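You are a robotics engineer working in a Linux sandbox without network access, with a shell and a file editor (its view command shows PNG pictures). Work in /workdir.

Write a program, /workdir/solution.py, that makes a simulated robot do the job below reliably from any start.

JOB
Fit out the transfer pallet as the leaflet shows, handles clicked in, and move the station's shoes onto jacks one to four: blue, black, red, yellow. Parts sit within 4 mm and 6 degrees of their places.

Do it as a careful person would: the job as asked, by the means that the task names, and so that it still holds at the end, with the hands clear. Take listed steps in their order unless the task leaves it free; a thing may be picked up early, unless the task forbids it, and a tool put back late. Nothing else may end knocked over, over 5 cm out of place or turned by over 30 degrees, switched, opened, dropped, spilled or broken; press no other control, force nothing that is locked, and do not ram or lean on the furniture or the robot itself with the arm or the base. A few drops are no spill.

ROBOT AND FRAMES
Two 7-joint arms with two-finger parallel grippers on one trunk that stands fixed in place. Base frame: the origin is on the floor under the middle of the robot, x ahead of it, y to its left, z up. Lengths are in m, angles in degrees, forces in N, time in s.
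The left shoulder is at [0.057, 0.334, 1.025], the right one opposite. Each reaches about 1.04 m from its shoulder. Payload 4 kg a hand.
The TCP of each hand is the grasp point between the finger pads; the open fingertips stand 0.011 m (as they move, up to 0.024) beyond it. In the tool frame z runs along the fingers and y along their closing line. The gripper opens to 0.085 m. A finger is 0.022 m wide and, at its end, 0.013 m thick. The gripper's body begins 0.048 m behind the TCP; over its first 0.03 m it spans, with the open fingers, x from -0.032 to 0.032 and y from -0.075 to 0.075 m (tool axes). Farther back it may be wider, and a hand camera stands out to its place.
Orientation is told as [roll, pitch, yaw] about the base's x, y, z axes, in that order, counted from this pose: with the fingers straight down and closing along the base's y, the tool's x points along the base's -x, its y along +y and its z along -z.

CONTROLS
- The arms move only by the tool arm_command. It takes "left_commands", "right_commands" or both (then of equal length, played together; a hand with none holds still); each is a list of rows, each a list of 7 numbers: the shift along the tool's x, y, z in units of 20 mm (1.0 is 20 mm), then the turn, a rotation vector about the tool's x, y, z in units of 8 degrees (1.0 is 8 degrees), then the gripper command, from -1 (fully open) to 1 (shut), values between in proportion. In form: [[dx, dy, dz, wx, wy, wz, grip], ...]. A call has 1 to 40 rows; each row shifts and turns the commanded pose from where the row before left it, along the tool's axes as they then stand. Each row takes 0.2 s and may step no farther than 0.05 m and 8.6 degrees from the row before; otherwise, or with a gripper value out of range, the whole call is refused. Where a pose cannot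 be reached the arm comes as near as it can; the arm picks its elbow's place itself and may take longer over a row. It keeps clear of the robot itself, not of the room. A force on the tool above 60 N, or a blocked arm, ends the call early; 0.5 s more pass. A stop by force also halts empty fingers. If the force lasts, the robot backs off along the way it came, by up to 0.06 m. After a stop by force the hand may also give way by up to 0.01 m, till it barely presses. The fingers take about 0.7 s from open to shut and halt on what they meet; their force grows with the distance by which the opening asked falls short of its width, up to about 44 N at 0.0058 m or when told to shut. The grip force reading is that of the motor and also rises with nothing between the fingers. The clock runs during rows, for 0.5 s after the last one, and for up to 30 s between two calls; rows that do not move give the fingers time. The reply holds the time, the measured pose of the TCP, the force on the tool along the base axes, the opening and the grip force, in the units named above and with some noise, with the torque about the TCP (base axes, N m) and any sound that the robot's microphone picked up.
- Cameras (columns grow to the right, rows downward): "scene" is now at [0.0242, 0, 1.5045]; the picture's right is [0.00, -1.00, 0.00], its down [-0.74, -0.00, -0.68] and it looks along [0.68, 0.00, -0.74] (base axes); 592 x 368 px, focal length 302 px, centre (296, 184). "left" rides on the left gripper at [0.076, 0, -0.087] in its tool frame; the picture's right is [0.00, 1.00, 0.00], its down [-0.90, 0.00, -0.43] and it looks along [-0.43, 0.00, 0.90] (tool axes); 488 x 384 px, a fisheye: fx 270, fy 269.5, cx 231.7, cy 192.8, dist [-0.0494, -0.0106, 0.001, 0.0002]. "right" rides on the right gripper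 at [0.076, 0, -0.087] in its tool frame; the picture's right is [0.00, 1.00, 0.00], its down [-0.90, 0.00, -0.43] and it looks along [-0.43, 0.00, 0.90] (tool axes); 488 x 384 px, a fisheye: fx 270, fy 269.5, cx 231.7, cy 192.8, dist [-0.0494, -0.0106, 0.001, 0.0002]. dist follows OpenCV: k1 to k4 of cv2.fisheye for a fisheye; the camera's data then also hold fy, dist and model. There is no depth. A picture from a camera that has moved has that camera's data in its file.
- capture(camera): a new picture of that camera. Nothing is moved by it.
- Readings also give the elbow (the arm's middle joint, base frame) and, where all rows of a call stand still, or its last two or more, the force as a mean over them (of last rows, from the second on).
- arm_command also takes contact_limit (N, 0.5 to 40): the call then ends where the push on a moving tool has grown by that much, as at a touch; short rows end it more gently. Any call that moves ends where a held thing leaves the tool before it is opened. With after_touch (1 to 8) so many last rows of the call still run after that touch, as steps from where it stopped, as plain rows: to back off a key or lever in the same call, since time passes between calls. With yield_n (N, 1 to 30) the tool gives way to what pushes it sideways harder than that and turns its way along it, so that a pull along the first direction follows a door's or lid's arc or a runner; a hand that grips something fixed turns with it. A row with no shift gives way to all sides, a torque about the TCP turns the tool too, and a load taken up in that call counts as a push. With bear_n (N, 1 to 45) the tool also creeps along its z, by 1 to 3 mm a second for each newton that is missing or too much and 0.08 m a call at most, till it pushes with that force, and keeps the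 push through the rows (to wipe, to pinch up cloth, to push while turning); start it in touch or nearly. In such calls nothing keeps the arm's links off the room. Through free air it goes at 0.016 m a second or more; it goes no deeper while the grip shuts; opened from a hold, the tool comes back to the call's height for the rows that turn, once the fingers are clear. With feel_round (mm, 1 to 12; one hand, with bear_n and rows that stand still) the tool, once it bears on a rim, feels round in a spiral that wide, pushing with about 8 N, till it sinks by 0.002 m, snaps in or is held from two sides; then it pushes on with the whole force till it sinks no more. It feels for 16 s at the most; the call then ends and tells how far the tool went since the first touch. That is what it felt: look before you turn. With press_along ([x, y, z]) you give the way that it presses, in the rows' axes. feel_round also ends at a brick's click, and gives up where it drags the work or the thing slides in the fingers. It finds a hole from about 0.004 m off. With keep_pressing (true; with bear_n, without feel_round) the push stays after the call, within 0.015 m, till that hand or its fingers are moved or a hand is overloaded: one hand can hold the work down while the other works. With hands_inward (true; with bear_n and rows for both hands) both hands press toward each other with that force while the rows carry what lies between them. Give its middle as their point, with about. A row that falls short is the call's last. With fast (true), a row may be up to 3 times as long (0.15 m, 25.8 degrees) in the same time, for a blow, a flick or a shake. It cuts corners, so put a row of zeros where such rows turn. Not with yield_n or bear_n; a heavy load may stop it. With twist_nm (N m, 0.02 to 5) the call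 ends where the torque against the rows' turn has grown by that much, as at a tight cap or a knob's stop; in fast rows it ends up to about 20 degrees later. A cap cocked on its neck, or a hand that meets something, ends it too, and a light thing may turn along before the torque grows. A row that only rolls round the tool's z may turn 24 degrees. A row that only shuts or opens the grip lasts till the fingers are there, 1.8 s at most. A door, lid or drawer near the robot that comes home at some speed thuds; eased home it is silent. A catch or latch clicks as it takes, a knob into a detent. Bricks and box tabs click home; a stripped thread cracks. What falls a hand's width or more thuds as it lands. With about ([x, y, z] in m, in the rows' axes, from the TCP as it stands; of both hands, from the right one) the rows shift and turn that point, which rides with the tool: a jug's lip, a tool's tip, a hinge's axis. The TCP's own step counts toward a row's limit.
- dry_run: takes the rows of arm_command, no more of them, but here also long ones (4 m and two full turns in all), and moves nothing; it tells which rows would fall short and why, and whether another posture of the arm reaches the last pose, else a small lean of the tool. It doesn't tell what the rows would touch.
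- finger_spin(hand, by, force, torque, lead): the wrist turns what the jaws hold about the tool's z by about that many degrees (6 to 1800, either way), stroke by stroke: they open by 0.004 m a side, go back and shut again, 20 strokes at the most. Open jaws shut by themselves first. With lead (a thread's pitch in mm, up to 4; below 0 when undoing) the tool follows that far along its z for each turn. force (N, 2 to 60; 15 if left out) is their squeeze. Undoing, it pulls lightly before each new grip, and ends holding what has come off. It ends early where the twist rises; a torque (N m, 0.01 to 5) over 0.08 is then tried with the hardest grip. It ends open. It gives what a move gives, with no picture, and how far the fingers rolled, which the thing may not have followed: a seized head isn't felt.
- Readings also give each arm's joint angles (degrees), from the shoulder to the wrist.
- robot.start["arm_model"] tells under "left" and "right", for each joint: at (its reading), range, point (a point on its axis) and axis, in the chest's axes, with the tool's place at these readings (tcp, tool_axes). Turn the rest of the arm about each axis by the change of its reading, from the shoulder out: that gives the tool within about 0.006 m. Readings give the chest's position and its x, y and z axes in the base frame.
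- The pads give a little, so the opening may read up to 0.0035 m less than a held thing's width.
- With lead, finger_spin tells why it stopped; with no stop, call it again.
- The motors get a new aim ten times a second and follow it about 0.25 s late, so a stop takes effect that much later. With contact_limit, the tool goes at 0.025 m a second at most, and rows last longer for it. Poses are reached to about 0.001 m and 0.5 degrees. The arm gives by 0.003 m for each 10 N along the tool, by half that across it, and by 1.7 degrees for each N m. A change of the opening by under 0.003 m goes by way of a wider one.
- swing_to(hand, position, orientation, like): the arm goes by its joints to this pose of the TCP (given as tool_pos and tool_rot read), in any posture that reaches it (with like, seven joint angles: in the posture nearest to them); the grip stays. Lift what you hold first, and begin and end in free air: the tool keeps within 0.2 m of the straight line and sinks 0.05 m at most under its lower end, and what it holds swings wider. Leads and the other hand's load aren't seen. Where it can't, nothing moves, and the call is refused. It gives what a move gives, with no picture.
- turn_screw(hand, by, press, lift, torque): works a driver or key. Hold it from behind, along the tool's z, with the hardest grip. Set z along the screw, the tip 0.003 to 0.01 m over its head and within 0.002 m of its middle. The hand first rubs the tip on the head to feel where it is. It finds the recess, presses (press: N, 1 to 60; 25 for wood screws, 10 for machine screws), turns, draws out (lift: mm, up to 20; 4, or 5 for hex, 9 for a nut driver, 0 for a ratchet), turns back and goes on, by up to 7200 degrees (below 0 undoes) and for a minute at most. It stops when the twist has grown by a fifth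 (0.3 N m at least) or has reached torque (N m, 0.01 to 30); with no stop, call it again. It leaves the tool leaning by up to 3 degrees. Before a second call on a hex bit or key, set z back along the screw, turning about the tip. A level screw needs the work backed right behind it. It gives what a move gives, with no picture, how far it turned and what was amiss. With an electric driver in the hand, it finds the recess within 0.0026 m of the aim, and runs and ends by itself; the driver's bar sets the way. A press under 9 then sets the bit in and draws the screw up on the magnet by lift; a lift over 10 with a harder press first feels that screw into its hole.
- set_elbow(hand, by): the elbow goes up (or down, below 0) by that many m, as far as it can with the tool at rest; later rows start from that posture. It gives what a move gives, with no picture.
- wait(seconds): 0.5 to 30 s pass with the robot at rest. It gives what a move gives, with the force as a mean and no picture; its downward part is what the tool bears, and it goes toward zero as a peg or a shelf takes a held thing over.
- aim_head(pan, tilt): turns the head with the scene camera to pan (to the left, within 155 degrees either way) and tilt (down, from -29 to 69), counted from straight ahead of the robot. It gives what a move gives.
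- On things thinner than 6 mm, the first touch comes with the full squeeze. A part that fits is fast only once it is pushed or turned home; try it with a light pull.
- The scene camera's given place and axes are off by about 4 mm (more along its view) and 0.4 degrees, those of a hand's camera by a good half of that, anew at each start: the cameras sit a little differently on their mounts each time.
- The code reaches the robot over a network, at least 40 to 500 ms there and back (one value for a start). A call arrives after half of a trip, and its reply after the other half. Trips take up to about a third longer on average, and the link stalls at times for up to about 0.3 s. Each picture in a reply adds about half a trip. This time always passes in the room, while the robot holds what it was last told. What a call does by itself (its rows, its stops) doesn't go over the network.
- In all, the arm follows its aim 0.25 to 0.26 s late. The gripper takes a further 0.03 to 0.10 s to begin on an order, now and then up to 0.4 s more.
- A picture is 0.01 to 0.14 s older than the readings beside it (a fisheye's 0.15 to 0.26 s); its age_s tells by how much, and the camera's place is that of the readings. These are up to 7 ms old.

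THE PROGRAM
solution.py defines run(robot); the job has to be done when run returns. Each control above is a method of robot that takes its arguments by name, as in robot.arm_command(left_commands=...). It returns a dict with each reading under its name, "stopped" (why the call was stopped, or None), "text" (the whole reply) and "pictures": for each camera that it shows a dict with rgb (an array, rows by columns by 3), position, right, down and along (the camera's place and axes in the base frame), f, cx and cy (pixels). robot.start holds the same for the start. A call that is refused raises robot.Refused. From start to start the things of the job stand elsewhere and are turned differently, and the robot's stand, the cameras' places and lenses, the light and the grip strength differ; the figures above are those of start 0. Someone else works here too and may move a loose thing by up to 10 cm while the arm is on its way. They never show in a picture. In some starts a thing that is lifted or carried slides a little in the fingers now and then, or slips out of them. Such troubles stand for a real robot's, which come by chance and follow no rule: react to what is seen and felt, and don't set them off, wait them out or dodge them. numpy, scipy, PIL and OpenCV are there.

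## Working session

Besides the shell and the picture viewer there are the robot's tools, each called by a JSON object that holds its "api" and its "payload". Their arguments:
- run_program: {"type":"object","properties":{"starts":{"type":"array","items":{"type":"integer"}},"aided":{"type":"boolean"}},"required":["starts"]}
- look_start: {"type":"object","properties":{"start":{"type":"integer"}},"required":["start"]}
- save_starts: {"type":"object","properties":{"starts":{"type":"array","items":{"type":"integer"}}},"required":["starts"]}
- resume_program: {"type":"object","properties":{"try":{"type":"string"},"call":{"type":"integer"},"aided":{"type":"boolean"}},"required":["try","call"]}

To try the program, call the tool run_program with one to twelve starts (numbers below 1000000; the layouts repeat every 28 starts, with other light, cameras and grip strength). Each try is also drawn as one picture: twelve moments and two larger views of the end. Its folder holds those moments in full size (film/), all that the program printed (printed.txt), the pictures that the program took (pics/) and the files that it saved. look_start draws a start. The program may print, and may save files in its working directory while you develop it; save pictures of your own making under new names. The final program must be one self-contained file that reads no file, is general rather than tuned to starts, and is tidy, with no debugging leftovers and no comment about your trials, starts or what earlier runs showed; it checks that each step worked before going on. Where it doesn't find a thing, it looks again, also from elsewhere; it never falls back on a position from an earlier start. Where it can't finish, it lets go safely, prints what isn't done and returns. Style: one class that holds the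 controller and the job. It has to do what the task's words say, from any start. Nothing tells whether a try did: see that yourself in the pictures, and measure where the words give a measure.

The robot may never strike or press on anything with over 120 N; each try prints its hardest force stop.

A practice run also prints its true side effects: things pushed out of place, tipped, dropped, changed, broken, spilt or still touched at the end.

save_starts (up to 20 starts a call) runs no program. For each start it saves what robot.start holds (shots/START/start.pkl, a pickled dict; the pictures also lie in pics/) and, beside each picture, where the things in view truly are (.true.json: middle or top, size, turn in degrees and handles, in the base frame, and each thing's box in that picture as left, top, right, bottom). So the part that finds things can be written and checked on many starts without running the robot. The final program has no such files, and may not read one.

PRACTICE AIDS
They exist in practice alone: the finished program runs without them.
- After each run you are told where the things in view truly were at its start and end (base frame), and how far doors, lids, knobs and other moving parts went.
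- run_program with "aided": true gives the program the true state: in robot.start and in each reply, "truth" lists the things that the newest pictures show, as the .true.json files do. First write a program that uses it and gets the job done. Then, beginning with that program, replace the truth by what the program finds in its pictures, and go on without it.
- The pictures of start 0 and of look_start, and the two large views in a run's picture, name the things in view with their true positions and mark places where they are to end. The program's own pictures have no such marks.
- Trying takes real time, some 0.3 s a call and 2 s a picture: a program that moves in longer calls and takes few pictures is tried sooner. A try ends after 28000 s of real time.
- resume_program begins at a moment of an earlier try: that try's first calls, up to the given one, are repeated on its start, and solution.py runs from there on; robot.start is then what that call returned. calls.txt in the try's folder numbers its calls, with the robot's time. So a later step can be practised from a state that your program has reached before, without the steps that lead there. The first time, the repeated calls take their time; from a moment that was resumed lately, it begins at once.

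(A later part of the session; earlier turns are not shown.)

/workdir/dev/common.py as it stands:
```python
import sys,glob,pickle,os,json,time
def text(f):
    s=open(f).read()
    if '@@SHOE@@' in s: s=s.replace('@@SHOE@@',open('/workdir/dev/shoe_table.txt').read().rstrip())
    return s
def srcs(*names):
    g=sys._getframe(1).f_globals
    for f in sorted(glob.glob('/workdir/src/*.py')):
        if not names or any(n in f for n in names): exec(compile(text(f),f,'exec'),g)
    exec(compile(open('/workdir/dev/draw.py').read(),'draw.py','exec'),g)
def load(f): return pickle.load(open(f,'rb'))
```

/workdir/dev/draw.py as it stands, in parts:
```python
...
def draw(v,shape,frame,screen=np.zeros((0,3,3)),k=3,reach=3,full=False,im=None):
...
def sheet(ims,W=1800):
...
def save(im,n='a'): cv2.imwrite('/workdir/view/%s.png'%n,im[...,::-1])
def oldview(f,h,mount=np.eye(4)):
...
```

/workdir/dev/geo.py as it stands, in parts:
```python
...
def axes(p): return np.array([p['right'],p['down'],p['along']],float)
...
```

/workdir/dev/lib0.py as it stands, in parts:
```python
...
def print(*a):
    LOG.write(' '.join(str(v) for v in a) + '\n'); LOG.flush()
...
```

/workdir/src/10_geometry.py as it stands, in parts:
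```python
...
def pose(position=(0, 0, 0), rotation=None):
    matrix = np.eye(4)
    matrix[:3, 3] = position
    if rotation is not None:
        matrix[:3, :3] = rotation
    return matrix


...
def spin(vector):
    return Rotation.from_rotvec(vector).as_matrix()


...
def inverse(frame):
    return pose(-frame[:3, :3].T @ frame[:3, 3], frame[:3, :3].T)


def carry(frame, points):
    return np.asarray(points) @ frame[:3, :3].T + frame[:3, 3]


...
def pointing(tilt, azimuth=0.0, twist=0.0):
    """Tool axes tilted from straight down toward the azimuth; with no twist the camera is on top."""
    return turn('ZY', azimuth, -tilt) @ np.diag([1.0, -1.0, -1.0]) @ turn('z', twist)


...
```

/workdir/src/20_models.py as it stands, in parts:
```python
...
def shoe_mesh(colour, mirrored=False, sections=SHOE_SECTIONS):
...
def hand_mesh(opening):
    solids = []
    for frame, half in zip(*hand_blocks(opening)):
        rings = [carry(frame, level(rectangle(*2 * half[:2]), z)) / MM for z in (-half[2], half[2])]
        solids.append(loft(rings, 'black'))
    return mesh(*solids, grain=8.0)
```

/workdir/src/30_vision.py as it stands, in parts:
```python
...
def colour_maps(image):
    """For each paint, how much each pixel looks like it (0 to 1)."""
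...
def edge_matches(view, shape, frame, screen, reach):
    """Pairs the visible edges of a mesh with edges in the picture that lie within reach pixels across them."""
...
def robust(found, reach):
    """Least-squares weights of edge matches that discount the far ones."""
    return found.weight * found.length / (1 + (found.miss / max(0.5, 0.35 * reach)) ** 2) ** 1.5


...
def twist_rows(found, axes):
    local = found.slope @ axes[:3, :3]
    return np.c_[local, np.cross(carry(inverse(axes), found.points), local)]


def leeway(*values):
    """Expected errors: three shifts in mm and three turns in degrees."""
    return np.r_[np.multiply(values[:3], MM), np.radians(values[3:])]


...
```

View /workdir/start0/pics/000_scene.png

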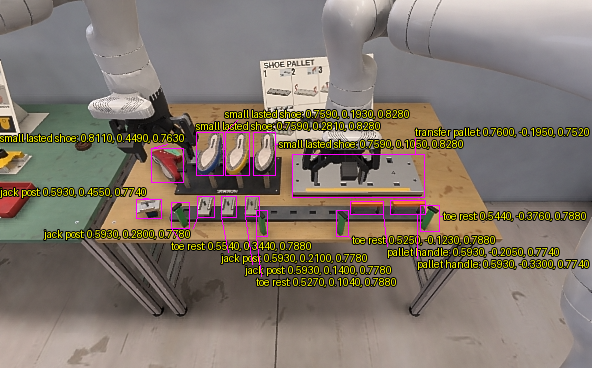

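```bash
cd /workdir; cat dev/e4.py; ls runs/007_start0 | head -80; ls shots/0; python3 -c "
import json
for t in json.load(open('shots/0/pics/000_scene.true.json')): print(t)
" 2>&1 | head -40
```

```text
def run(robot):
    x = X(robot)
    flip(x)
    # handle
    x.move('right', [0.593, -0.205, 0.90], aim(30, 90), grip=gripval(0.035), show=False)
    x.move('right', [0.593, -0.205, 0.798], step=0.02, show=False)
    setgrip(x, 'right', 1)
    x.move('right', [0.593, -0.205, 0.90], step=0.02, show=False)
    x.move('right', [0.76, 0.002, 0.86], aim(30, 0), show=False)
    x.move('right', [0.76, 0.002, 0.825], aim(30, 0), step=0.01, show=False)
    for z in (0.81, 0.807, 0.805, 0.807, 0.810, 0.813, 0.807, 0.804, 0.802, 0.806, 0.808, 0.810, 0.812, 0.806, 0.802, 0.80, 0.798, 0.796, 0.792, 0.804, 0.808, 0.810, 0.812, 0.814, 0.818, 0.822, 0.81, 0.804, 0.8, 0.804):
        x.move('right', [0.76, 0.002, z], step=0.002)
    setgrip(x, 'right', gripval(0.035))
    x.move('right', [0.72, 0.002, 0.9], step=0.02, show=False)
    # jack
    x.move('right', [0.593, 0.14, 0.90], aim(30, 0), grip=gripval(0.055), show=False)
    snap2(x, 'right', 'jack_above')
    x.move('right', [0.593, 0.14, 0.793], step=0.02)
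    setgrip(x, 'right', 1)
    snap2(x, 'right', 'jack_held')
    x.move('right', [0.593, 0.14, 0.90], step=0.02, show=False)
    M = np.array([0.56, -0.02, 1.08])
    x.move('right', M, aim(30, 0), show=False)
    RL = aim(100, -90)
    x.move('left', lookpose(M - [0, 0, 0.01], RL, 0.20, 15) + [0, 0.1, 0], RL, show=False)
    x.move('left', lookpose(M - [0, 0, 0.01], RL, 0.20, 15), RL)
    for k, R in enumerate([aim(30, 0), aim(30, 90), aim(60, 90), aim(90, 90)]):
        x.move('right', M, R, show=False); snap2(x, 'left', 'jack%d' % k)
    x.move('left', [0.55, 0.40, 1.05], aim(30), show=False)
    x.move('right', [0.818, -0.063, 0.86], aim(30, 0), show=False)
    x.move('right', [0.818, -0.063, 0.82], aim(30, 0), step=0.01)
    snap2(x, 'right', 'jack_pre')
    for z in (0.812, 0.806, 0.803, 0.800, 0.797, 0.794, 0.792, 0.790, 0.788):
        x.move('right', [0.818, -0.063, z], step=0.002)
        if x.last['right_wrist_force'][2] > 8: break
    snap2(x, 'right', 'jack_in')
    setgrip(x, 'right', gripval(0.055))
    x.move('right', [0.78, -0.063, 0.92], step=0.02, show=False)
    for k, (p, R) in enumerate([([0.80, -0.063, 0.85], aim(30)), ([0.77, -0.063, 0.85], aim(30)), ([0.80, -0.09, 0.85], aim(30))]):
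        x.move('right', p, R, show=False); snap2(x, 'right', 'jackp%d' % k)
    x.move('right', [0.55, -0.35, 1.05], aim(30), show=False)
    # calibrate the left camera on the pallet
    for k, (p, R) in enumerate([([0.72, -0.12, 0.92], aim(45, -40)), ([0.72, -0.12, 0.90], aim(45, -40, 70)), ([0.72, -0.12, 0.90], aim(45, -40, -70)), ([0.70, -0.15, 0.86], aim(55, -30, 0))]):
        x.move('left', p, R); snap2(x, 'left', 'call%d' % k)
    # shoes on the station
    k = 0
    for p, R in [([0.70, 0.1, 0.97], aim(30)), ([0.74, 0.193, 0.92], aim(30)), ([0.78, 0.193, 0.91], aim(30)), ([0.70, 0.193, 0.91], aim(30)), ([0.76, 0.24, 0.92], aim(30)), ([0.76, 0.14, 0.92], aim(30)),
                 ([0.76, 0.193, 0.92], aim(30, 0, 70)), ([0.76, 0.193, 0.92], aim(30, 0, -70)), ([0.74, 0.193, 0.91], aim(60)), ([0.76, 0.30, 0.92], aim(30)), ([0.80, 0.37, 0.86], aim(30))]:
        x.move('left', p, R, show=False); snap2(x, 'left', 'sole%02d' % k); k += 1
    x.move('left', [0.78, 0.30, 0.93], aim(30), show=False)
    x.move('left', [0.78, 0.193, 0.91], aim(30), grip=gripval(0.068), show=False)
    x.move('left', [0.812, 0.193, 0.855], aim(30), step=0.01)
    setgrip(x, 'left', 1)
    snap2(x, 'left', 'shoe_held')
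    x.move('left', [0.812, 0.193, 0.875], aim(30), step=0.004)
    x.move('left', [0.80, 0.193, 0.97], aim(30), step=0.02)
    x.last = robot.wait(seconds=3); print(x.last['left_wrist_force'], x.last['left_wrist_torque'])
    snap2(x, 'left', 'shoe_held2')
    M = np.array([0.55, 0.08, 1.10])
    RR = aim(100, 90)
    x.move('right', lookpose(M, RR, 0.27, 15) - [0, 0.1, 0], RR, show=False)
    x.move('right', lookpose(M, RR, 0.27, 15), RR)
    snap2(x, 'right', 'hull_bg')
    c = aim(30).T @ [-0.053, 0, -0.027]
    k = 0
    for R in [aim(30, 0), aim(30, -20), aim(30, -45), aim(30, -70), aim(30, -90), aim(60, -90), aim(90, -90), aim(90, -90, 45), aim(90, -90, 90), aim(70, -90, 90), aim(50, -90, 90), aim(90, -90, 0), aim(90, -90, -45), aim(90, -90, -90), aim(70, -90, -90), aim(50, -90, -90)] + \
            [Rot.from_euler('x', a, degrees=True).as_matrix() @ aim(30) for a in (-45, -30, -15, 15, 30)]:
        x.move('left', M - R @ c, R); snap2(x, 'right', 'hull%02d' % k)
        pickle.dump(x.cmd['left'], open('hullcmd%02d.pkl' % k, 'wb')); k += 1
    x.move('right', [0.55, -0.35, 1.05], aim(30), show=False)
    x.move('left', [0.80, 0.193, 0.97], aim(30), step=0.02)
    snap2(x, 'left', 'shoe_held3')
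    x.move('left', [0.812, 0.193, 0.885], aim(30), step=0.01)
    for z in (0.875, 0.87, 0.865, 0.86, 0.857, 0.854, 0.852):
        x.move('left', [0.812, 0.193, z], step=0.002)
        if x.last['left_wrist_force'][2] > 10: break
    setgrip(x, 'left', gripval(0.068))
    x.move('left', [0.78, 0.193, 0.93], aim(30), step=0.02)
    snap2(x, 'left', 'end')
call0.pkl
call1.pkl
call2.pkl
call3.pkl
calls.txt
end.pkl
film
film.png
hull00.pkl
hull01.pkl
hull02.pkl
hull03.pkl
hull04.pkl
hull05.pkl
hull06.pkl
hull07.pkl
hull08.pkl
hull09.pkl
hull10.pkl
hull11.pkl
hull12.pkl
hull13.pkl
hull14.pkl
hull15.pkl
hull16.pkl
hull17.pkl
hull18.pkl
hull19.pkl
hull20.pkl
hull_bg.pkl
hullcmd00.pkl
hullcmd01.pkl
hullcmd02.pkl
hullcmd03.pkl
hullcmd04.pkl
hullcmd05.pkl
hullcmd06.pkl
hullcmd07.pkl
hullcmd08.pkl
hullcmd09.pkl
hullcmd10.pkl
hullcmd11.pkl
hullcmd12.pkl
hullcmd13.pkl
hullcmd14.pkl
hullcmd15.pkl
hullcmd16.pkl
hullcmd17.pkl
hullcmd18.pkl
hullcmd19.pkl
hullcmd20.pkl
jack0.pkl
jack1.pkl
jack2.pkl
jack3.pkl
jack_above.pkl
jack_held.pkl
jack_in.pkl
jack_pre.pkl
jackp0.pkl
jackp1.pkl
jackp2.pkl
log.txt
pics
printed.txt
shoe_held.pkl
shoe_held2.pkl
shoe_held3.pkl
sole00.pkl
sole01.pkl
sole02.pkl
sole03.pkl
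sole04.pkl
sole05.pkl
sole06.pkl
sole07.pkl
sole08.pkl
sole09.pkl
sole10.pkl
solution.py
pics
start.pkl
time_s
things
```

```bash
cd /workdir; cat > dev/fitshoe2.py <<'EOF'
import sys; sys.path.insert(0,'dev')
from common import *
srcs('10_','20_','30_')
import geo
from builtins import print
def mkview(p):
    im=p['rgb'].astype(np.float32)
    A=geo.axes(p).T; u,_,vt=np.linalg.svd(A)
    v=SimpleNamespace(frame=pose(p['position'],u@vt),focal=np.array([p['f'],p['fy']]),centre=np.array([p['cx'],p['cy']]),lens=p['dist'],image=im,colours=colour_maps(im))
    return v
HV=load('dev/hullviews.pkl'); V=[mkview(p) for p in HV]
O=np.array([0.818,0.193,0.7845])
Rs0=pointing(30); grip=inverse(pose(O))@pose([0.8128,0.193,0.8553],Rs0)
for v in V: v.screen=carry(grip,hand_mesh(44).corners)
ml=load('dev/mount0_left.pkl')
SV=[]
for k in range(9):
    v=oldview('runs/007_start0/sole%02d.pkl'%k,'left',ml); v.frame=inverse(pose(O))@v.frame; v.screen=carry(inverse(pose(O)),v.screen); SV.append(v)
if __name__=='__main__':
    sh=shoe_mesh('yellow')
    save(sheet([draw(v,sh,np.eye(4),v.screen,k=2) for v in V[::2]+SV[1:]],1700))
EOF
python3 dev/fitshoe2.py
```

```text
(no output)
```

View /workdir/view/a.png

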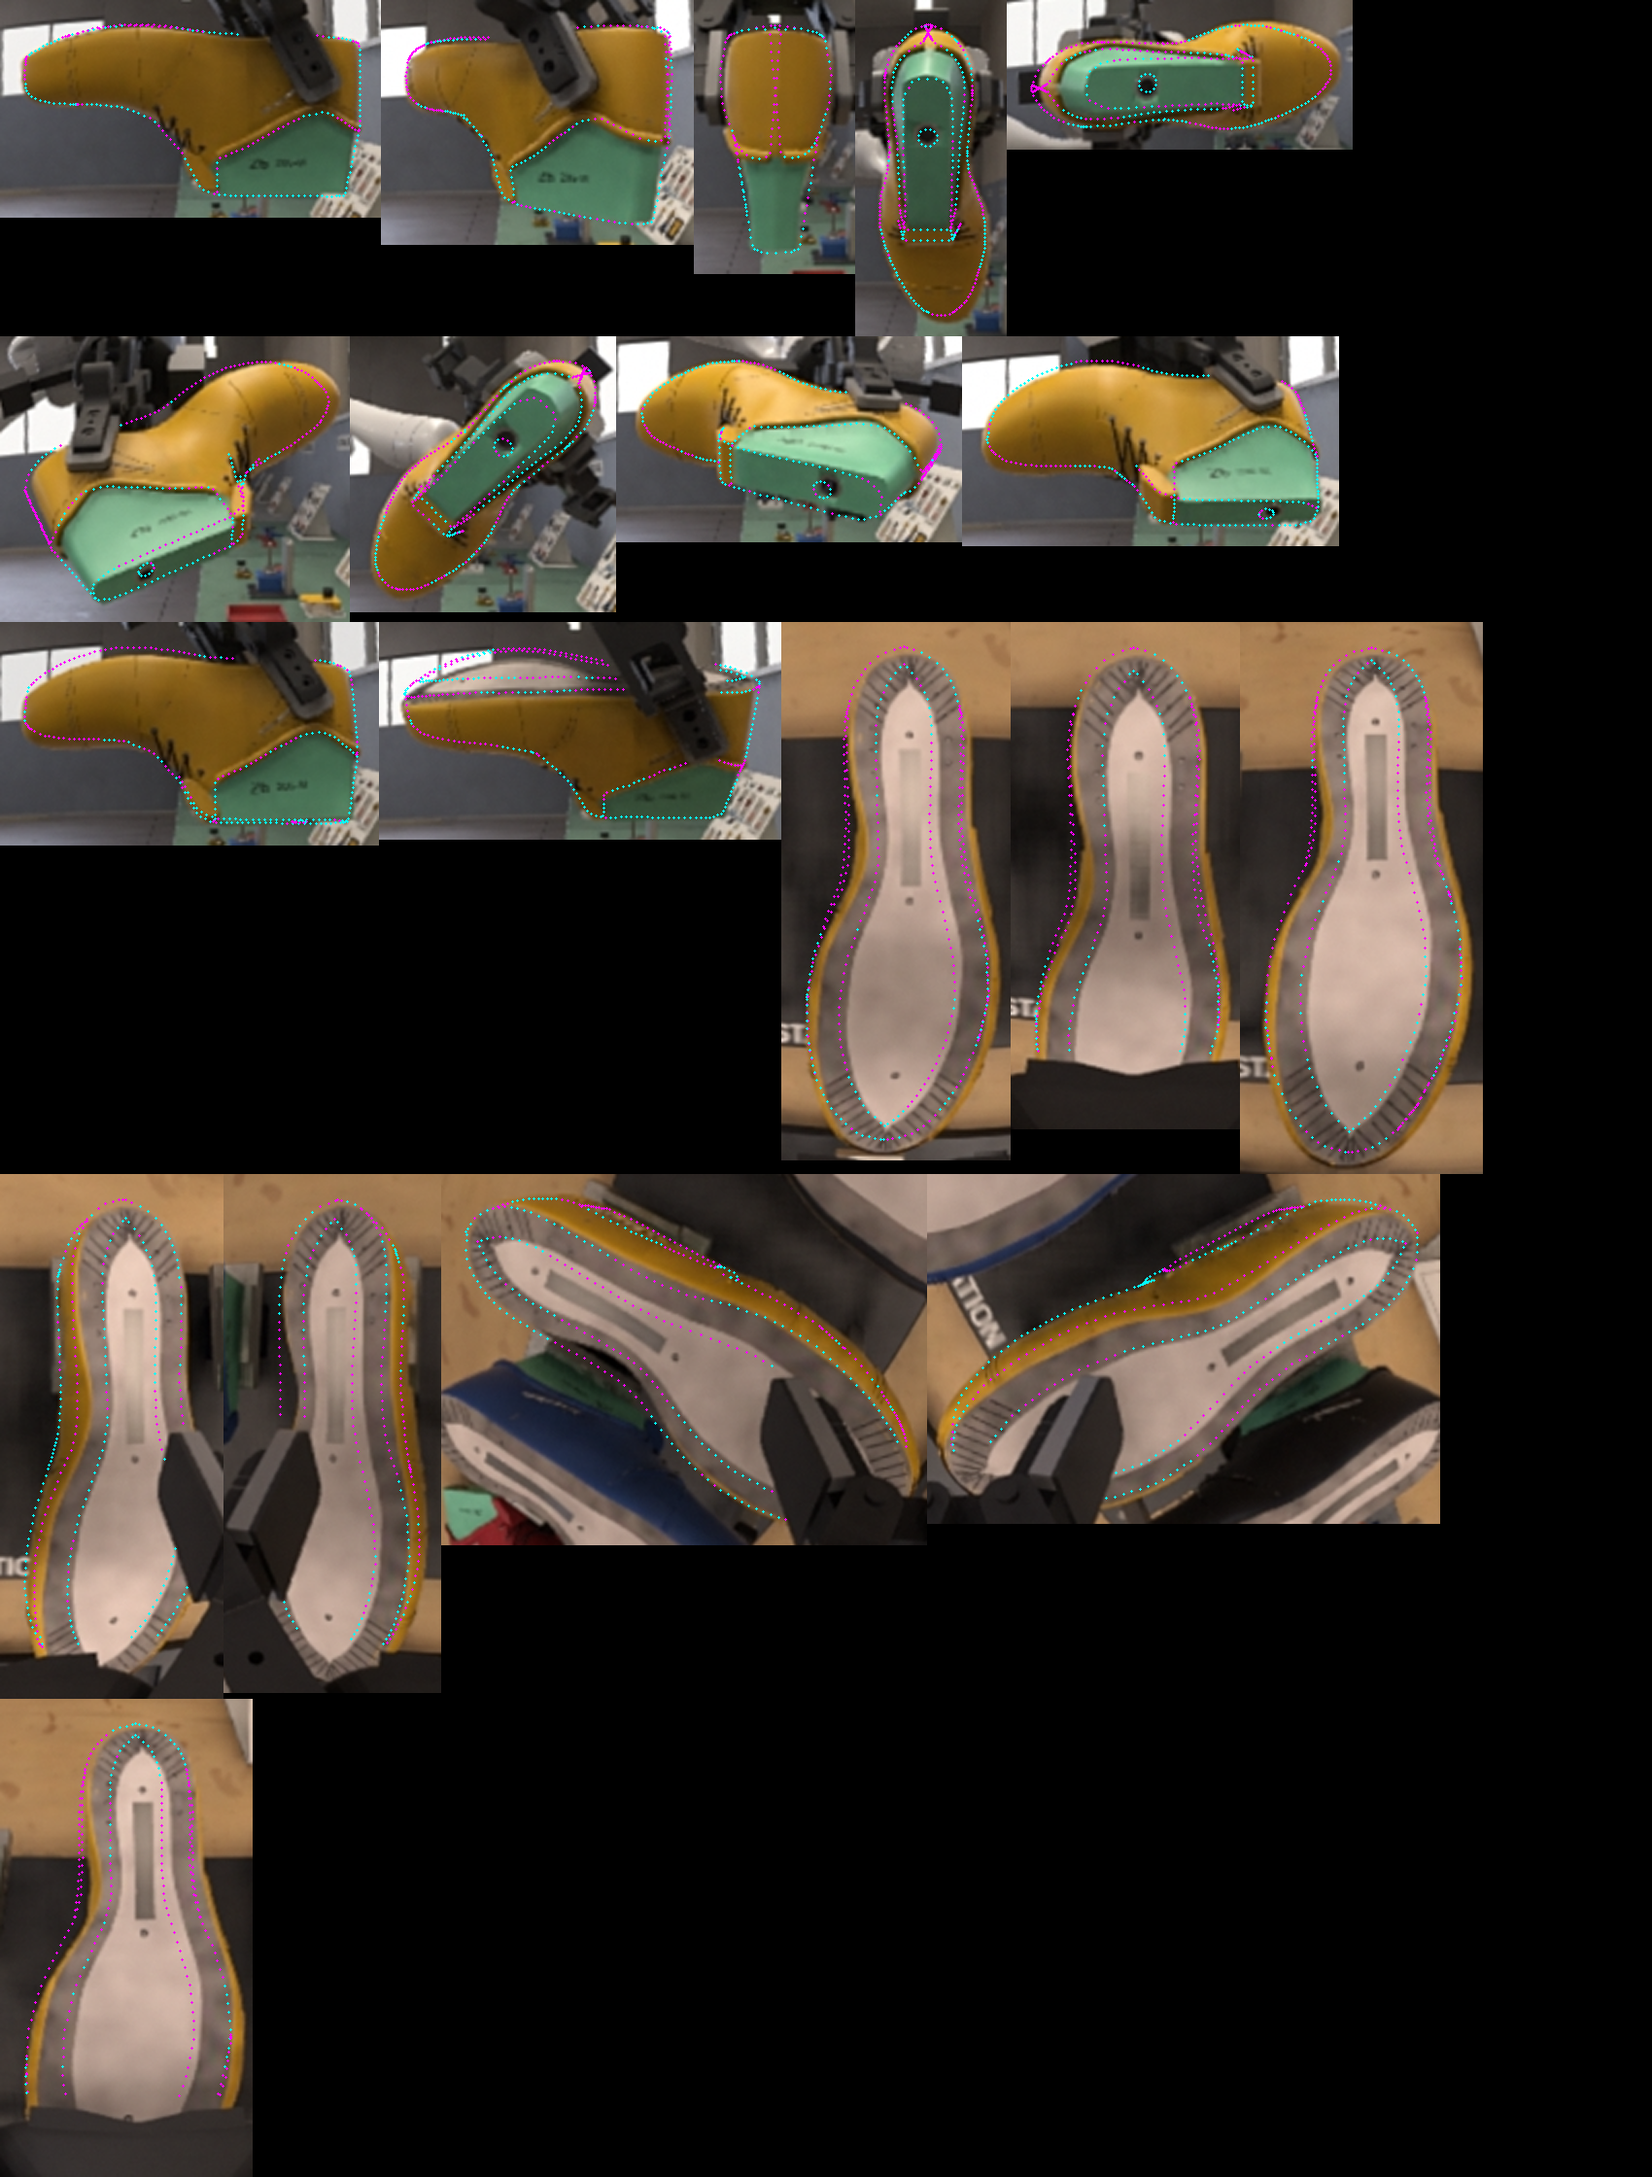

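```bash
cd /workdir; cp dev/shoe_table.txt dev/shoe_table0.txt; cat > dev/fitshoe3.py <<'EOF'
exec(open('/workdir/dev/fitshoe2.py').read().split("if __name__")[0])
S0=np.array(eval('['+open('dev/shoe_table0.txt').read()+']'),float)
n,m=S0.shape
def verts(S):
    out=[]
    for x,*rest in S:
        outer,heights,inner=rest[:12:2],rest[1:12:2],rest[12:]
        out.append([(x,y,z) for y,z in list(zip(inner[::-1],heights[::-1]))+list(zip(outer,heights))])
    return np.array(out).reshape(-1,3)
J=np.stack([(verts(np.eye(n*m)[k].reshape(n,m))) for k in range(n*m)],-1)  # V,3,P
def assoc(sh,S):
    Vv=verts(S); W=np.zeros((len(sh.edge),len(Vv)))
    for i,(p,t) in enumerate(zip(sh.edge/MM,sh.tangents)):
        d=Vv-p; s=d@t; off=np.linalg.norm(d-s[:,None]*t,axis=1); ok=off<0.01
        a=np.where(ok&(s>0),s,np.inf); b=np.where(ok&(s<0),-s,np.inf)
        if np.isfinite(a.min()) and np.isfinite(b.min()):
            W[i,a.argmin()]=b.min()/(a.min()+b.min()); W[i,b.argmin()]=a.min()/(a.min()+b.min())
        elif np.linalg.norm(p)>5: W[i,np.linalg.norm(d,axis=1).argmin()]=1
    return W
views=V+SV; nv=len(views); P=n*m
sig=np.r_[np.tile(np.r_[1.0,np.full(m-1,3.0)],n),leeway(2,2,2,2,2,2),leeway(.5,.5,1.0,1,.2,.5),np.tile(leeway(.5,.5,.5,.25,.25,.25),nv)]
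sig[0]=sig[(n-1)*m]=3
# smoothness on the change
D=[]
for j in range(m):
    for i in range(n-1):
        r=np.zeros(len(sig)); r[i*m+j]=1; r[(i+1)*m+j]=-1; D.append(r/(0.9 if j else 0.6))
for i in range(n):
    for a,b in ((1,3),(3,5),(5,7),(7,9),(9,11),(2,4),(4,6),(6,8),(13,14),(14,15),(15,16),(16,17),(17,18)):
        r=np.zeros(len(sig)); r[i*m+a]=1; r[i*m+b]=-1; D.append(r/1.5)
D=np.array(D); state=np.zeros(len(sig))
def frames(state): return [pose(g[:3],spin(g[3:])) for g in [state[P+12+6*i:P+18+6*i]+(state[P:P+6] if i<len(V) else state[P+6:P+12]) for i in range(nv)]]
for it,reach in enumerate((8,8,7,6,6,5,5,4,4,3,3,3,2,2)):
    S=S0+state[:P].reshape(n,m); sh=shoe_mesh('yellow',sections=S); W=assoc(sh,S)
    N=np.diag(sig**-2.)+D.T@D; g=-N@state; tot=[0,0]
    for i,(v,F) in enumerate(zip(views,frames(state))):
        f=edge_matches(v,sh,F,v.screen,reach); w=robust(f,reach)*(1 if i<len(V) else .5)
        rows=np.zeros((len(w),len(sig)))
        rows[:,:P]=np.einsum('nv,nd,vdp->np',W[f.index],f.slope*MM,J,optimize=True)
        tr=twist_rows(f,np.eye(4)); o=P if i<len(V) else P+6
        rows[:,o:o+6]=tr; rows[:,P+12+6*i:P+18+6*i]=tr
        N+=rows.T*w@rows; g+=rows.T*w@f.miss; tot[0]+=(np.abs(f.miss)<1).sum(); tot[1]+=len(w)
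    state+=np.linalg.solve(N,g); print(reach,tot[0]/tot[1],state[P:P+12]/np.tile(leeway(1,1,1,1,1,1),2))
S=(S0+state[:P].reshape(n,m)).round(1); print(S)
open('dev/shoe_table.txt','w').write(',\n'.join('    ['+', '.join('%g'%(u+0) for u in r)+']' for r in S))
sh=shoe_mesh('yellow',sections=S); Fs=frames(state)
save(sheet([draw(views[i],sh,Fs[i],views[i].screen,k=2) for i in (0,4,6,8,10,13,15,20,22,25,27,29)],1500))
EOF
python3 dev/fitshoe3.py
```

```text
8 0.22340307760433964 [ 1.17 -1.04  0.29 -0.86 -1.51 -0.46 -0.26 -1.    1.28  0.54  0.06 -0.29]
8 0.5459604286892004 [ 1.6  -1.31  0.09 -1.31 -1.74 -0.48 -0.49 -1.35  1.97  0.44  0.24 -0.31]
7 0.6465067778936392 [ 1.7  -1.35  0.02 -1.54 -1.78 -0.44 -0.76 -1.38  2.41  0.33  0.31 -0.28]
6 0.6764017502798413 [ 1.74 -1.37 -0.04 -1.66 -1.74 -0.35 -0.85 -1.34  2.5   0.33  0.32 -0.28]
6 0.6764265014489858 [ 1.76 -1.37 -0.06 -1.63 -1.74 -0.36 -0.89 -1.33  2.6   0.36  0.34 -0.28]
5 0.6981511254019293 [ 1.78 -1.35 -0.08 -1.64 -1.74 -0.33 -0.89 -1.28  2.52  0.42  0.31 -0.31]
5 0.7087289433384379 [ 1.77 -1.35 -0.08 -1.65 -1.76 -0.33 -0.86 -1.19  2.52  0.48  0.3  -0.3 ]
4 0.743584479572983 [ 1.78 -1.33 -0.13 -1.7  -1.75 -0.28 -0.87 -1.14  2.38  0.51  0.27 -0.3 ]
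4 0.7468406452275763 [ 1.77 -1.33 -0.14 -1.71 -1.77 -0.28 -0.88 -1.11  2.34  0.55  0.25 -0.3 ]
3 0.7823860727086533 [ 1.77 -1.31 -0.17 -1.72 -1.8  -0.27 -0.87 -1.07  2.21  0.58  0.21 -0.28]
3 0.7757967004816068 [ 1.75 -1.31 -0.18 -1.75 -1.82 -0.27 -0.88 -1.05  2.11  0.57  0.19 -0.25]
3 0.7747692307692308 [ 1.75 -1.3  -0.18 -1.75 -1.83 -0.27 -0.87 -1.05  2.03  0.57  0.18 -0.24]
2 0.811116777154513 [ 1.69 -1.28 -0.23 -1.78 -1.86 -0.26 -0.82 -0.99  1.79  0.6   0.12 -0.18]
2 0.7998976458546572 [ 1.63 -1.29 -0.28 -1.81 -1.86 -0.26 -0.77 -0.97  1.6   0.6   0.1  -0.12]
[[-148.3    7.8   75.5    9.8   75.    11.1   68.7   11.3   63.6   10.9   60.     9.7   59.5    6.7    4.7    3.7    4.1    4.9    5.8]
 [-145.6    7.7   77.8   16.8   76.4   18.1   69.8   18.    62.6   15.7   56.8   12.3   56.1    6.9   -2.2   -3.5   -2.5    0.5    3.3]
 [-139.5    7.1   80.3   22.3   78.2   24.8   70.8   24.4   61.6   19.5   53.8   13.7   53.9    6.6   -8.5  -11.4   -9.5   -4.2    0.7]
 [-130.9   12.9   82.7   26.4   80.5   29.1   72.    27.6   61.7   21.5   53.    14.1   52.5   -0.2  -13.6  -17.7  -14.4   -8.2   -1. ]
 [-118.6   17.5   84.7   29.3   82.8   32.8   74.1   30.3   61.5   23.    52.    13.8   51.5   -7.2  -19.3  -24.1  -20.2  -12.5   -3.1]
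 [-104.1   20.    85.9   30.2   84.5   34.8   75.2   31.5   61.5   23.3   52.2   13.1   50.8  -13.2  -23.5  -28.9  -24.8  -15.9   -5.6]
 [ -89.7   19.9   85.7   29.5   84.6   34.2   74.8   30.8   60.2   21.4   50.5   11.3   48.9  -16.1  -25.8  -30.9  -27.3  -17.3   -6.9]
 [ -75.3   18.    84.8   27.1   83.6   31.4   73.4   27.6   56.9   19.2   46.    10.1   42.3  -16.7  -26.   -30.6  -26.4  -17.4   -7.7]
 [ -61.7   13.    83.2   21.7   82.7   25.9   70.9   23.1   51.6   15.8   33.9    8.9   25.1  -14.6  -23.9  -28.7  -24.7  -16.3   -8.5]
 [ -52.5    9.3   81.9   16.8   81.4   21.4   69.6   19.6   47.3   12.8   22.1   10.3    4.   -12.4  -21.7  -26.5  -22.8  -14.2  -11.2]
 [ -44.2    7.4   80.7   14.8   80.5   19.2   68.3   18.2   46.2   11.    19.2    8.7    0.3  -10.9  -20.6  -24.9  -21.6  -12.2   -9.6]
 [ -30.3    7.4   79.9   15.    79.7   18.5   68.1   18.3   47.1   12.3   25.4    8.6   -0.4   -9.4  -18.9  -22.5  -20.4  -12.6   -8.9]
 [ -15.5    9.2   81.    17.6   80.7   20.    68.1   20.    51.2   14.6   33.9    8.7   -0.    -9.7  -19.   -22.   -21.1  -14.8   -8.9]
 [  -0.8    9.7   82.    19.1   81.5   21.4   68.2   21.4   54.2   17.2   41.7    8.8    0.1   -9.4  -19.1  -22.4  -22.2  -17.3   -9.1]
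 [   8.9    7.4   82.    18.5   81.5   20.6   68.2   20.5   54.2   16.5   42.3    8.7    0.3   -7.1  -18.3  -21.4  -21.2  -16.7   -9.1]
 [  17.2    3.8   82.2   16.7   81.5   18.4   68.2   17.8   53.3   14.1   38.1    8.9    0.5   -3.9  -16.4  -18.6  -18.2  -14.1   -9.3]
 [  24.6   -1.    82.5   12.9   81.6   14.7   68.3   13.8   51.3   10.5   34.2    5.2    0.5    0.9  -12.7  -14.6  -13.7  -10.8   -5.7]
 [  28.3   -0.6   82.     8.    81.7    9.2   68.4    8.5   50.4    5.5   32.4    1.3   22.7    0.6   -7.6   -8.8   -8.4   -5.8   -2. ]
 [  31.2   -0.4   80.3    1.8   80.2    2.    68.5    1.7   49.5    0.7   33.7   -0.3   34.6    0.6   -1.3   -1.5   -1.9   -0.8   -0.8]]
```

View /workdir/view/a.png

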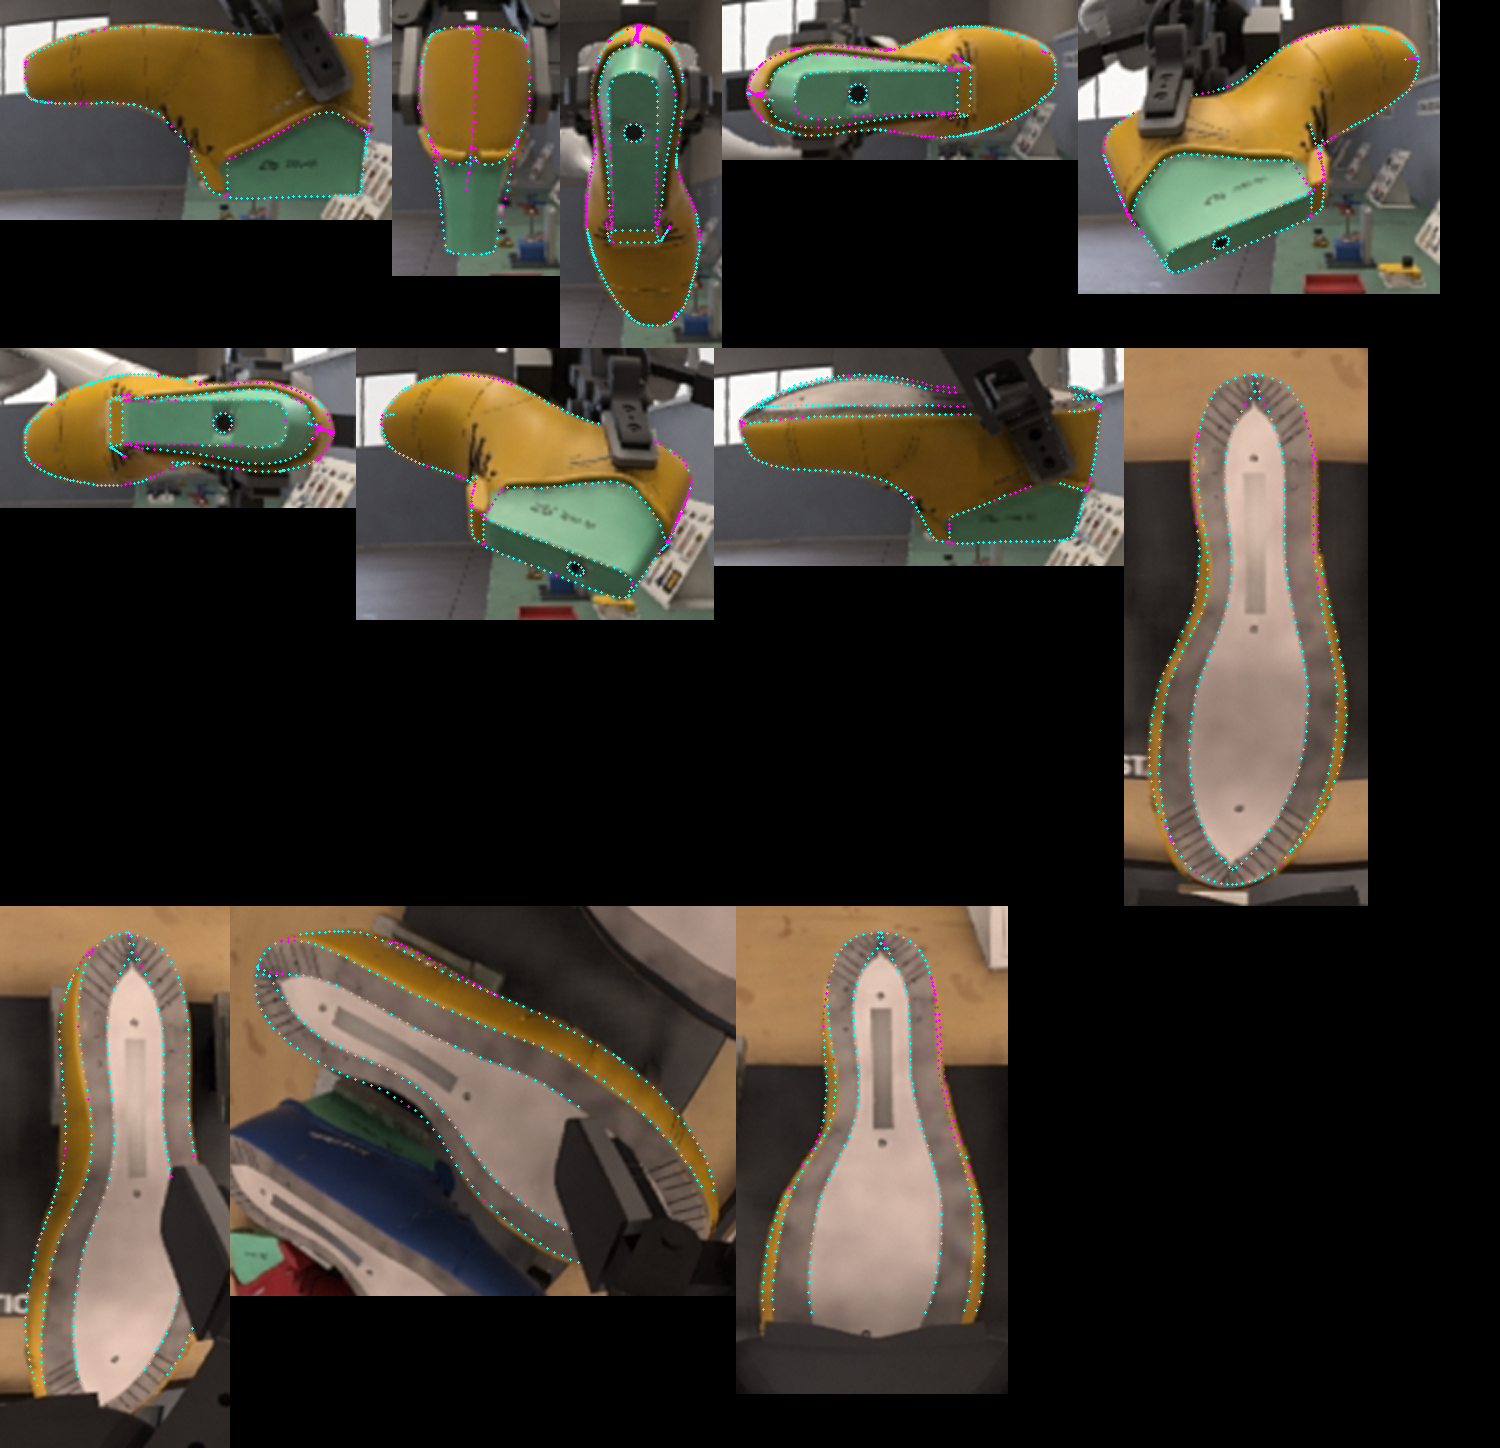

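```bash
cd /workdir; python3 - <<'EOF'
import numpy as np
S=np.array(eval('['+open('dev/shoe_table.txt').read()+']'),float)
S[16,1]=0.3;S[16,13]=-0.3;S[17,1]=0.3;S[17,13]=-0.3;S[18,1]=0.3;S[18,13]=-0.3
S[18,9]=1;S[18,11]=0.5;S[18,17]=-1;S[18,18]=-0.5;S[18,10]=34.6;S[18,12]=33.7
S[10:17,12]=0
S[:,[1,3,5,7,9,11]]=S[:,[1,3,5,7,9,11]]
open('dev/shoe_table.txt','w').write(',\n'.join('    ['+', '.join('%g'%(u+0) for u in r)+']' for r in S))
EOF
ls runs/004_start0 runs/002_start1; grep -l range runs/*/printed.txt; python3 - <<'EOF'
import json,pickle,glob
d=json.load(open('/workdir/shots/8/pics/000_scene.true.json'))
for t in d['things']: print(t)
for f in glob.glob('/workdir/runs/00[24]*/*.pkl'):
    p=pickle.load(open(f,'rb'))
    if isinstance(p,dict) and 'arm_model' in p: print(f,p['arm_model']); break
EOF
grep -o "'range': [^]]*]" runs/*/printed.txt | head -20
```

```text
runs/002_start1:
pics

runs/004_start0:
calls.txt
film
film.png
han_a.pkl
jack_a.pkl
jack_b.pkl
leaf_a.pkl
leaf_b.pkl
pal_a.pkl
pal_b.pkl
pal_c.pkl
pics
printed.txt
scene_a.pkl
shoe_a.pkl
shoe_b.pkl
solution.py
runs/004_start0/printed.txt
{'name': 'jack post', 'centre': [0.658, 0.315, 0.774], 'size': [0.036, 0.068, 0.067], 'yaw': 144.0, 'tilt': 0, 'foot_top_z': [0.74, 0.807], 'box': [209, 176, 230, 193]}
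{'name': 'toe rest', 'centre': [0.64, -0.071, 0.788], 'size': [0.03, 0.012, 0.097], 'yaw': 103.0, 'tilt': 0, 'foot_top_z': [0.74, 0.837], 'box': [325, 178, 335, 199]}
{'name': 'jack post', 'centre': [0.639, 0.422, 0.774], 'size': [0.036, 0.068, 0.067], 'yaw': -112.0, 'tilt': 0, 'foot_top_z': [0.74, 0.807], 'box': [177, 177, 198, 197]}
{'name': 'toe rest', 'centre': [0.637, -0.251, 0.788], 'size': [0.03, 0.012, 0.097], 'yaw': -106.0, 'tilt': 0, 'foot_top_z': [0.74, 0.837], 'box': [378, 180, 391, 197]}
{'name': 'jack post', 'centre': [0.539, -0.051, 0.774], 'size': [0.036, 0.068, 0.067], 'yaw': 164.0, 'tilt': 0, 'foot_top_z': [0.74, 0.807], 'box': [312, 206, 336, 224]}
{'name': 'toe rest', 'centre': [0.636, 0.097, 0.788], 'size': [0.03, 0.012, 0.097], 'yaw': -9.0, 'tilt': 0, 'foot_top_z': [0.74, 0.837], 'box': [277, 176, 283, 199]}
{'name': 'jack post', 'centre': [0.539, 0.043, 0.774], 'size': [0.036, 0.068, 0.067], 'yaw': 159.0, 'tilt': 0, 'foot_top_z': [0.74, 0.807], 'box': [283, 205, 306, 224]}
{'name': 'toe rest', 'centre': [0.655, -0.002, 0.788], 'size': [0.03, 0.012, 0.097], 'yaw': 6.0, 'tilt': 0, 'foot_top_z': [0.74, 0.837], 'box': [307, 173, 312, 196]}
{'name': 'small lasted shoe', 'centre': [0.813, 0.433, 0.763], 'size': [0.182, 0.064, 0.087], 'yaw': 167.0, 'tilt': 79, 'foot_top_z': [0.714, 0.811], 'box': [180, 146, 212, 172]}
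{'name': 'small lasted shoe', 'centre': [0.545, 0.212, 0.772], 'size': [0.182, 0.064, 0.087], 'yaw': -101.0, 'tilt': 32, 'foot_top_z': [0.687, 0.856], 'box': [216, 190, 271, 227]}
{'name': 'small lasted shoe', 'centre': [0.759, 0.143, 0.828], 'size': [0.182, 0.064, 0.087], 'yaw': 180.0, 'tilt': 0, 'foot_top_z': [0.784, 0.872], 'box': [258, 131, 278, 170]}
{'name': 'small lasted shoe', 'centre': [0.759, 0.055, 0.828], 'size': [0.182, 0.064, 0.087], 'yaw': 180.0, 'tilt': 0, 'foot_top_z': [0.784, 0.872], 'box': [284, 132, 303, 171]}
{'name': 'pallet handle', 'centre': [0.593, -0.255, 0.774], 'size': [0.014, 0.096, 0.061], 'yaw': 0.0, 'tilt': 0, 'foot_top_z': [0.744, 0.805], 'box': [370, 197, 402, 210]}
{'name': 'pallet handle', 'centre': [0.593, -0.38, 0.774], 'size': [0.014, 0.096, 0.061], 'yaw': 0.0, 'tilt': 0, 'foot_top_z': [0.744, 0.805], 'box': [408, 198, 442, 212]}
runs/004_start0/printed.txt:'range': [[-175.0, 175.0]
runs/004_start0/printed.txt:'range': [[-175.0, 175.0]
```

```bash
cd /workdir; grep -i -A3 "range" runs/004_start0/printed.txt | cut -c1-2600 | head -12; grep -i -A6 "dry" runs/004_start0/printed.txt | cut -c1-400 | head -30; grep -h -i "short\|out of reach" runs/00[4567]*/{printed,log}.txt 2>/dev/null| cut -c1-330 | head
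```

```text
{'left': {'at': [-33.18, 27.24, -68.31, 78.75, 25.24, 90.42, 147.45], 'range': [[-175.0, 175.0], [-126.0, 126.0], [-175.0, 175.0], [2.0, 145.0], [-175.0, 175.0], [-117.0, 117.0], [-175.0, 175.0]], 'point': [[0.06, 0.33, -0.1284], [0.0571, 0.3345, 0.0], [0.1342, 0.3925, 0.187], [0.2116, 0.4404, 0.3768], [0.3843, 0.3235, 0.3811], [0.4735, 0.2664, 0.3819], [0.4736, 0.2664, 0.2145]], 'axis': [[0.0, 0.0, -1.0], [-0.5473, 0.8369, 0.0], [0.3831, 0.2505, 0.8891], [0.4892, 0.7614, -0.4253], [0.8432, -0.5375, 0.0076], [0.5375, 0.8433, 0.0012], [0.0009, 0.0009, -1.0]], 'slides': [False, False, False, False, False, False, False], 'tcp': [0.4737, 0.2665, 0.0724], 'tool_axes': [[-1.0, -0.0007, -0.0009], [-0.0007, 1.0, 0.0009], [0.0009, 0.0009, -1.0]]}, 'right': {'at': [18.47, 23.14, -21.24, 77.42, 8.26, 80.89, 140.61], 'range': [[-175.0, 175.0], [-126.0, 126.0], [-175.0, 175.0], [2.0, 145.0], [-175.0, 175.0], [-117.0, 117.0], [-175.0, 175.0]], 'point': [[0.06, -0.33, -0.1284], [0.0617, -0.3351, 0.0], [0.1421, -0.315, 0.1935], [0.2166, -0.2838, 0.3878], [0.3717, -0.1481, 0.356], [0.4524, -0.0815, 0.3393], [0.4524, -0.0812, 0.1719]], 'axis': [[0.0, 0.0, 1.0], [-0.3168, 0.9485, 0.0], [-0.3727, -0.1245, -0.9196], [-0.6112, 0.7786, 0.1423], [-0.7626, -0.6274, 0.1571], [-0.6353, 0.7723, 0.0004], [-0.0007, -0.0011, 1.0]], 'slides': [False, False, False, False, False, False, False], 'tcp': [0.4525, -0.081, 0.0298], 'tool_axes': [[-1.0, -0.0008, -0.0007], [-0.0008, 1.0, 0.0011], [0.0007, 0.0011, -1.0]]}}
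[{'name': 'jack post', 'centre': [0.593, 0.455, 0.774], 'size': [0.036, 0.068, 0.067], 'yaw': 14.0, 'tilt': 0, 'foot_top_z': [0.74, 0.807]}, {'name': 'toe rest', 'centre': [0.525, -0.123, 0.788], 'size': [0.03, 0.012, 0.097], 'yaw': 36.0, 'tilt': 0, 'foot_top_z': [0.74, 0.837]}, {'name': 'jack post', 'centre': [0.593, 0.28, 0.778], 'size': [0.036, 0.068, 0.067], 'yaw': -90.0, 'tilt': 0, 'foot_top_z': [0.744, 0.811]}, {'name': 'toe rest', 'centre': [0.554, 0.344, 0.788], 'size': [0.03, 0.012, 0.097], 'yaw': 145.0, 'tilt': 0, 'foot_top_z': [0.74, 0.837]}, {'name': 'jack post', 'centre': [0.593, 0.21, 0.778], 'size': [0.036, 0.068, 0.067], 'yaw': -90.0, 'tilt': 0, 'foot_top_z': [0.744, 0.811]}, {'name': 'toe rest', 'centre': [0.544, -0.376, 0.788], 'size': [0.03, 0.012, 0.097], 'yaw': -138.0, 'tilt': 0, 'foot_top_z': [0.74, 0.837]}, {'name': 'jack post', 'centre': [0.593, 0.14, 0.778], 'size': [0.036, 0.068, 0.067], 'yaw': -90.0, 'tilt': 0, 'foot_top_z': [0.744, 0.811]}, {'name': 'toe rest', 'centre': [0.527, 0.104, 0.788], 'size': [0.03, 0.012, 0.097], 'yaw': 41.0, 'tilt': 0, 'foot_top_z': [0.74, 0.837]}, {'name': 'small lasted shoe', 'centre': [0.811, 0.449, 0.763], 'size': [0.182, 0.064, 0.087], 'yaw': -136.0, 'tilt': 79, 'foot_top_z': [0.714, 0.811]}, {'name': 'small lasted shoe', 'centre': [0.759, 0.281, 0.828], 'size': [0.182, 0.064, 0.087], 'yaw': 180.0, 'tilt': 0, 'foot_top_z': [0.784, 0.872]}, {'name': 'small lasted shoe', 'centre': [0.759, 0.193, 0.828], 'size': [0.182, 0.064, 0.087], 'yaw': 180.0, 'tilt': 0, 'foot_top_z': [0.784, 0.872]}, {'name': 'small lasted shoe', 'centre': [0.759, 0.105, 0.828], 'size': [0.182, 0.064, 0.087], 'yaw': 180.0, 'tilt': 0, 'foot_top_z': [0.784, 0.872]}, {'name': 'pallet handle', 'centre': [0.593, -0.205, 0.774], 'size': [0.014, 0.096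, 0.061], 'yaw': 0.0, 'tilt': 0, 'foot_top_z': [0.744, 0.805]}, {'name': 'pallet handle', 'centre': [0.593, -0.33, 0.774], 'size': [0.014, 0.096, 0.061], 'yaw': 0.0, 'tilt': 0, 'foot_top_z': [0.744, 0.805]}, {'name': 'transfer pallet', 'centre': [0.76, -0.195, 0.752], 'size': [0.43, 0.184, 0.024], 'yaw': -90.0, 'tilt': 0, 'foot_top_z': [0.74, 0.764]}]
['Refused', 'start']
left t 2.6 aim [0.45 0.45 1.1 ] at [0.4512, 0.4498, 1.0995] [0.1, 0.0, 0.0] F [-0.5, -0.2, -0.4] w 0.0856 gf 0.1 stop None pics []
     ['left hand out of reach, approached as far as the arm can: row 4 (row 4: joint 7 at its end (1 is at the shoulder); short by 0.007 m and 0.0 degrees)', "left joints allow a turn about the tool's z of: [0.0, -350.0]"]
     ['right hand out of reach, approached as far as the arm can: row 2 (row 2: the arm would meet the other arm; short by 0.01 m and 0.0 degrees)', "right joints allow a turn about the tool's z of: [130.0, -260.0]", 'stops so far: 1']
```

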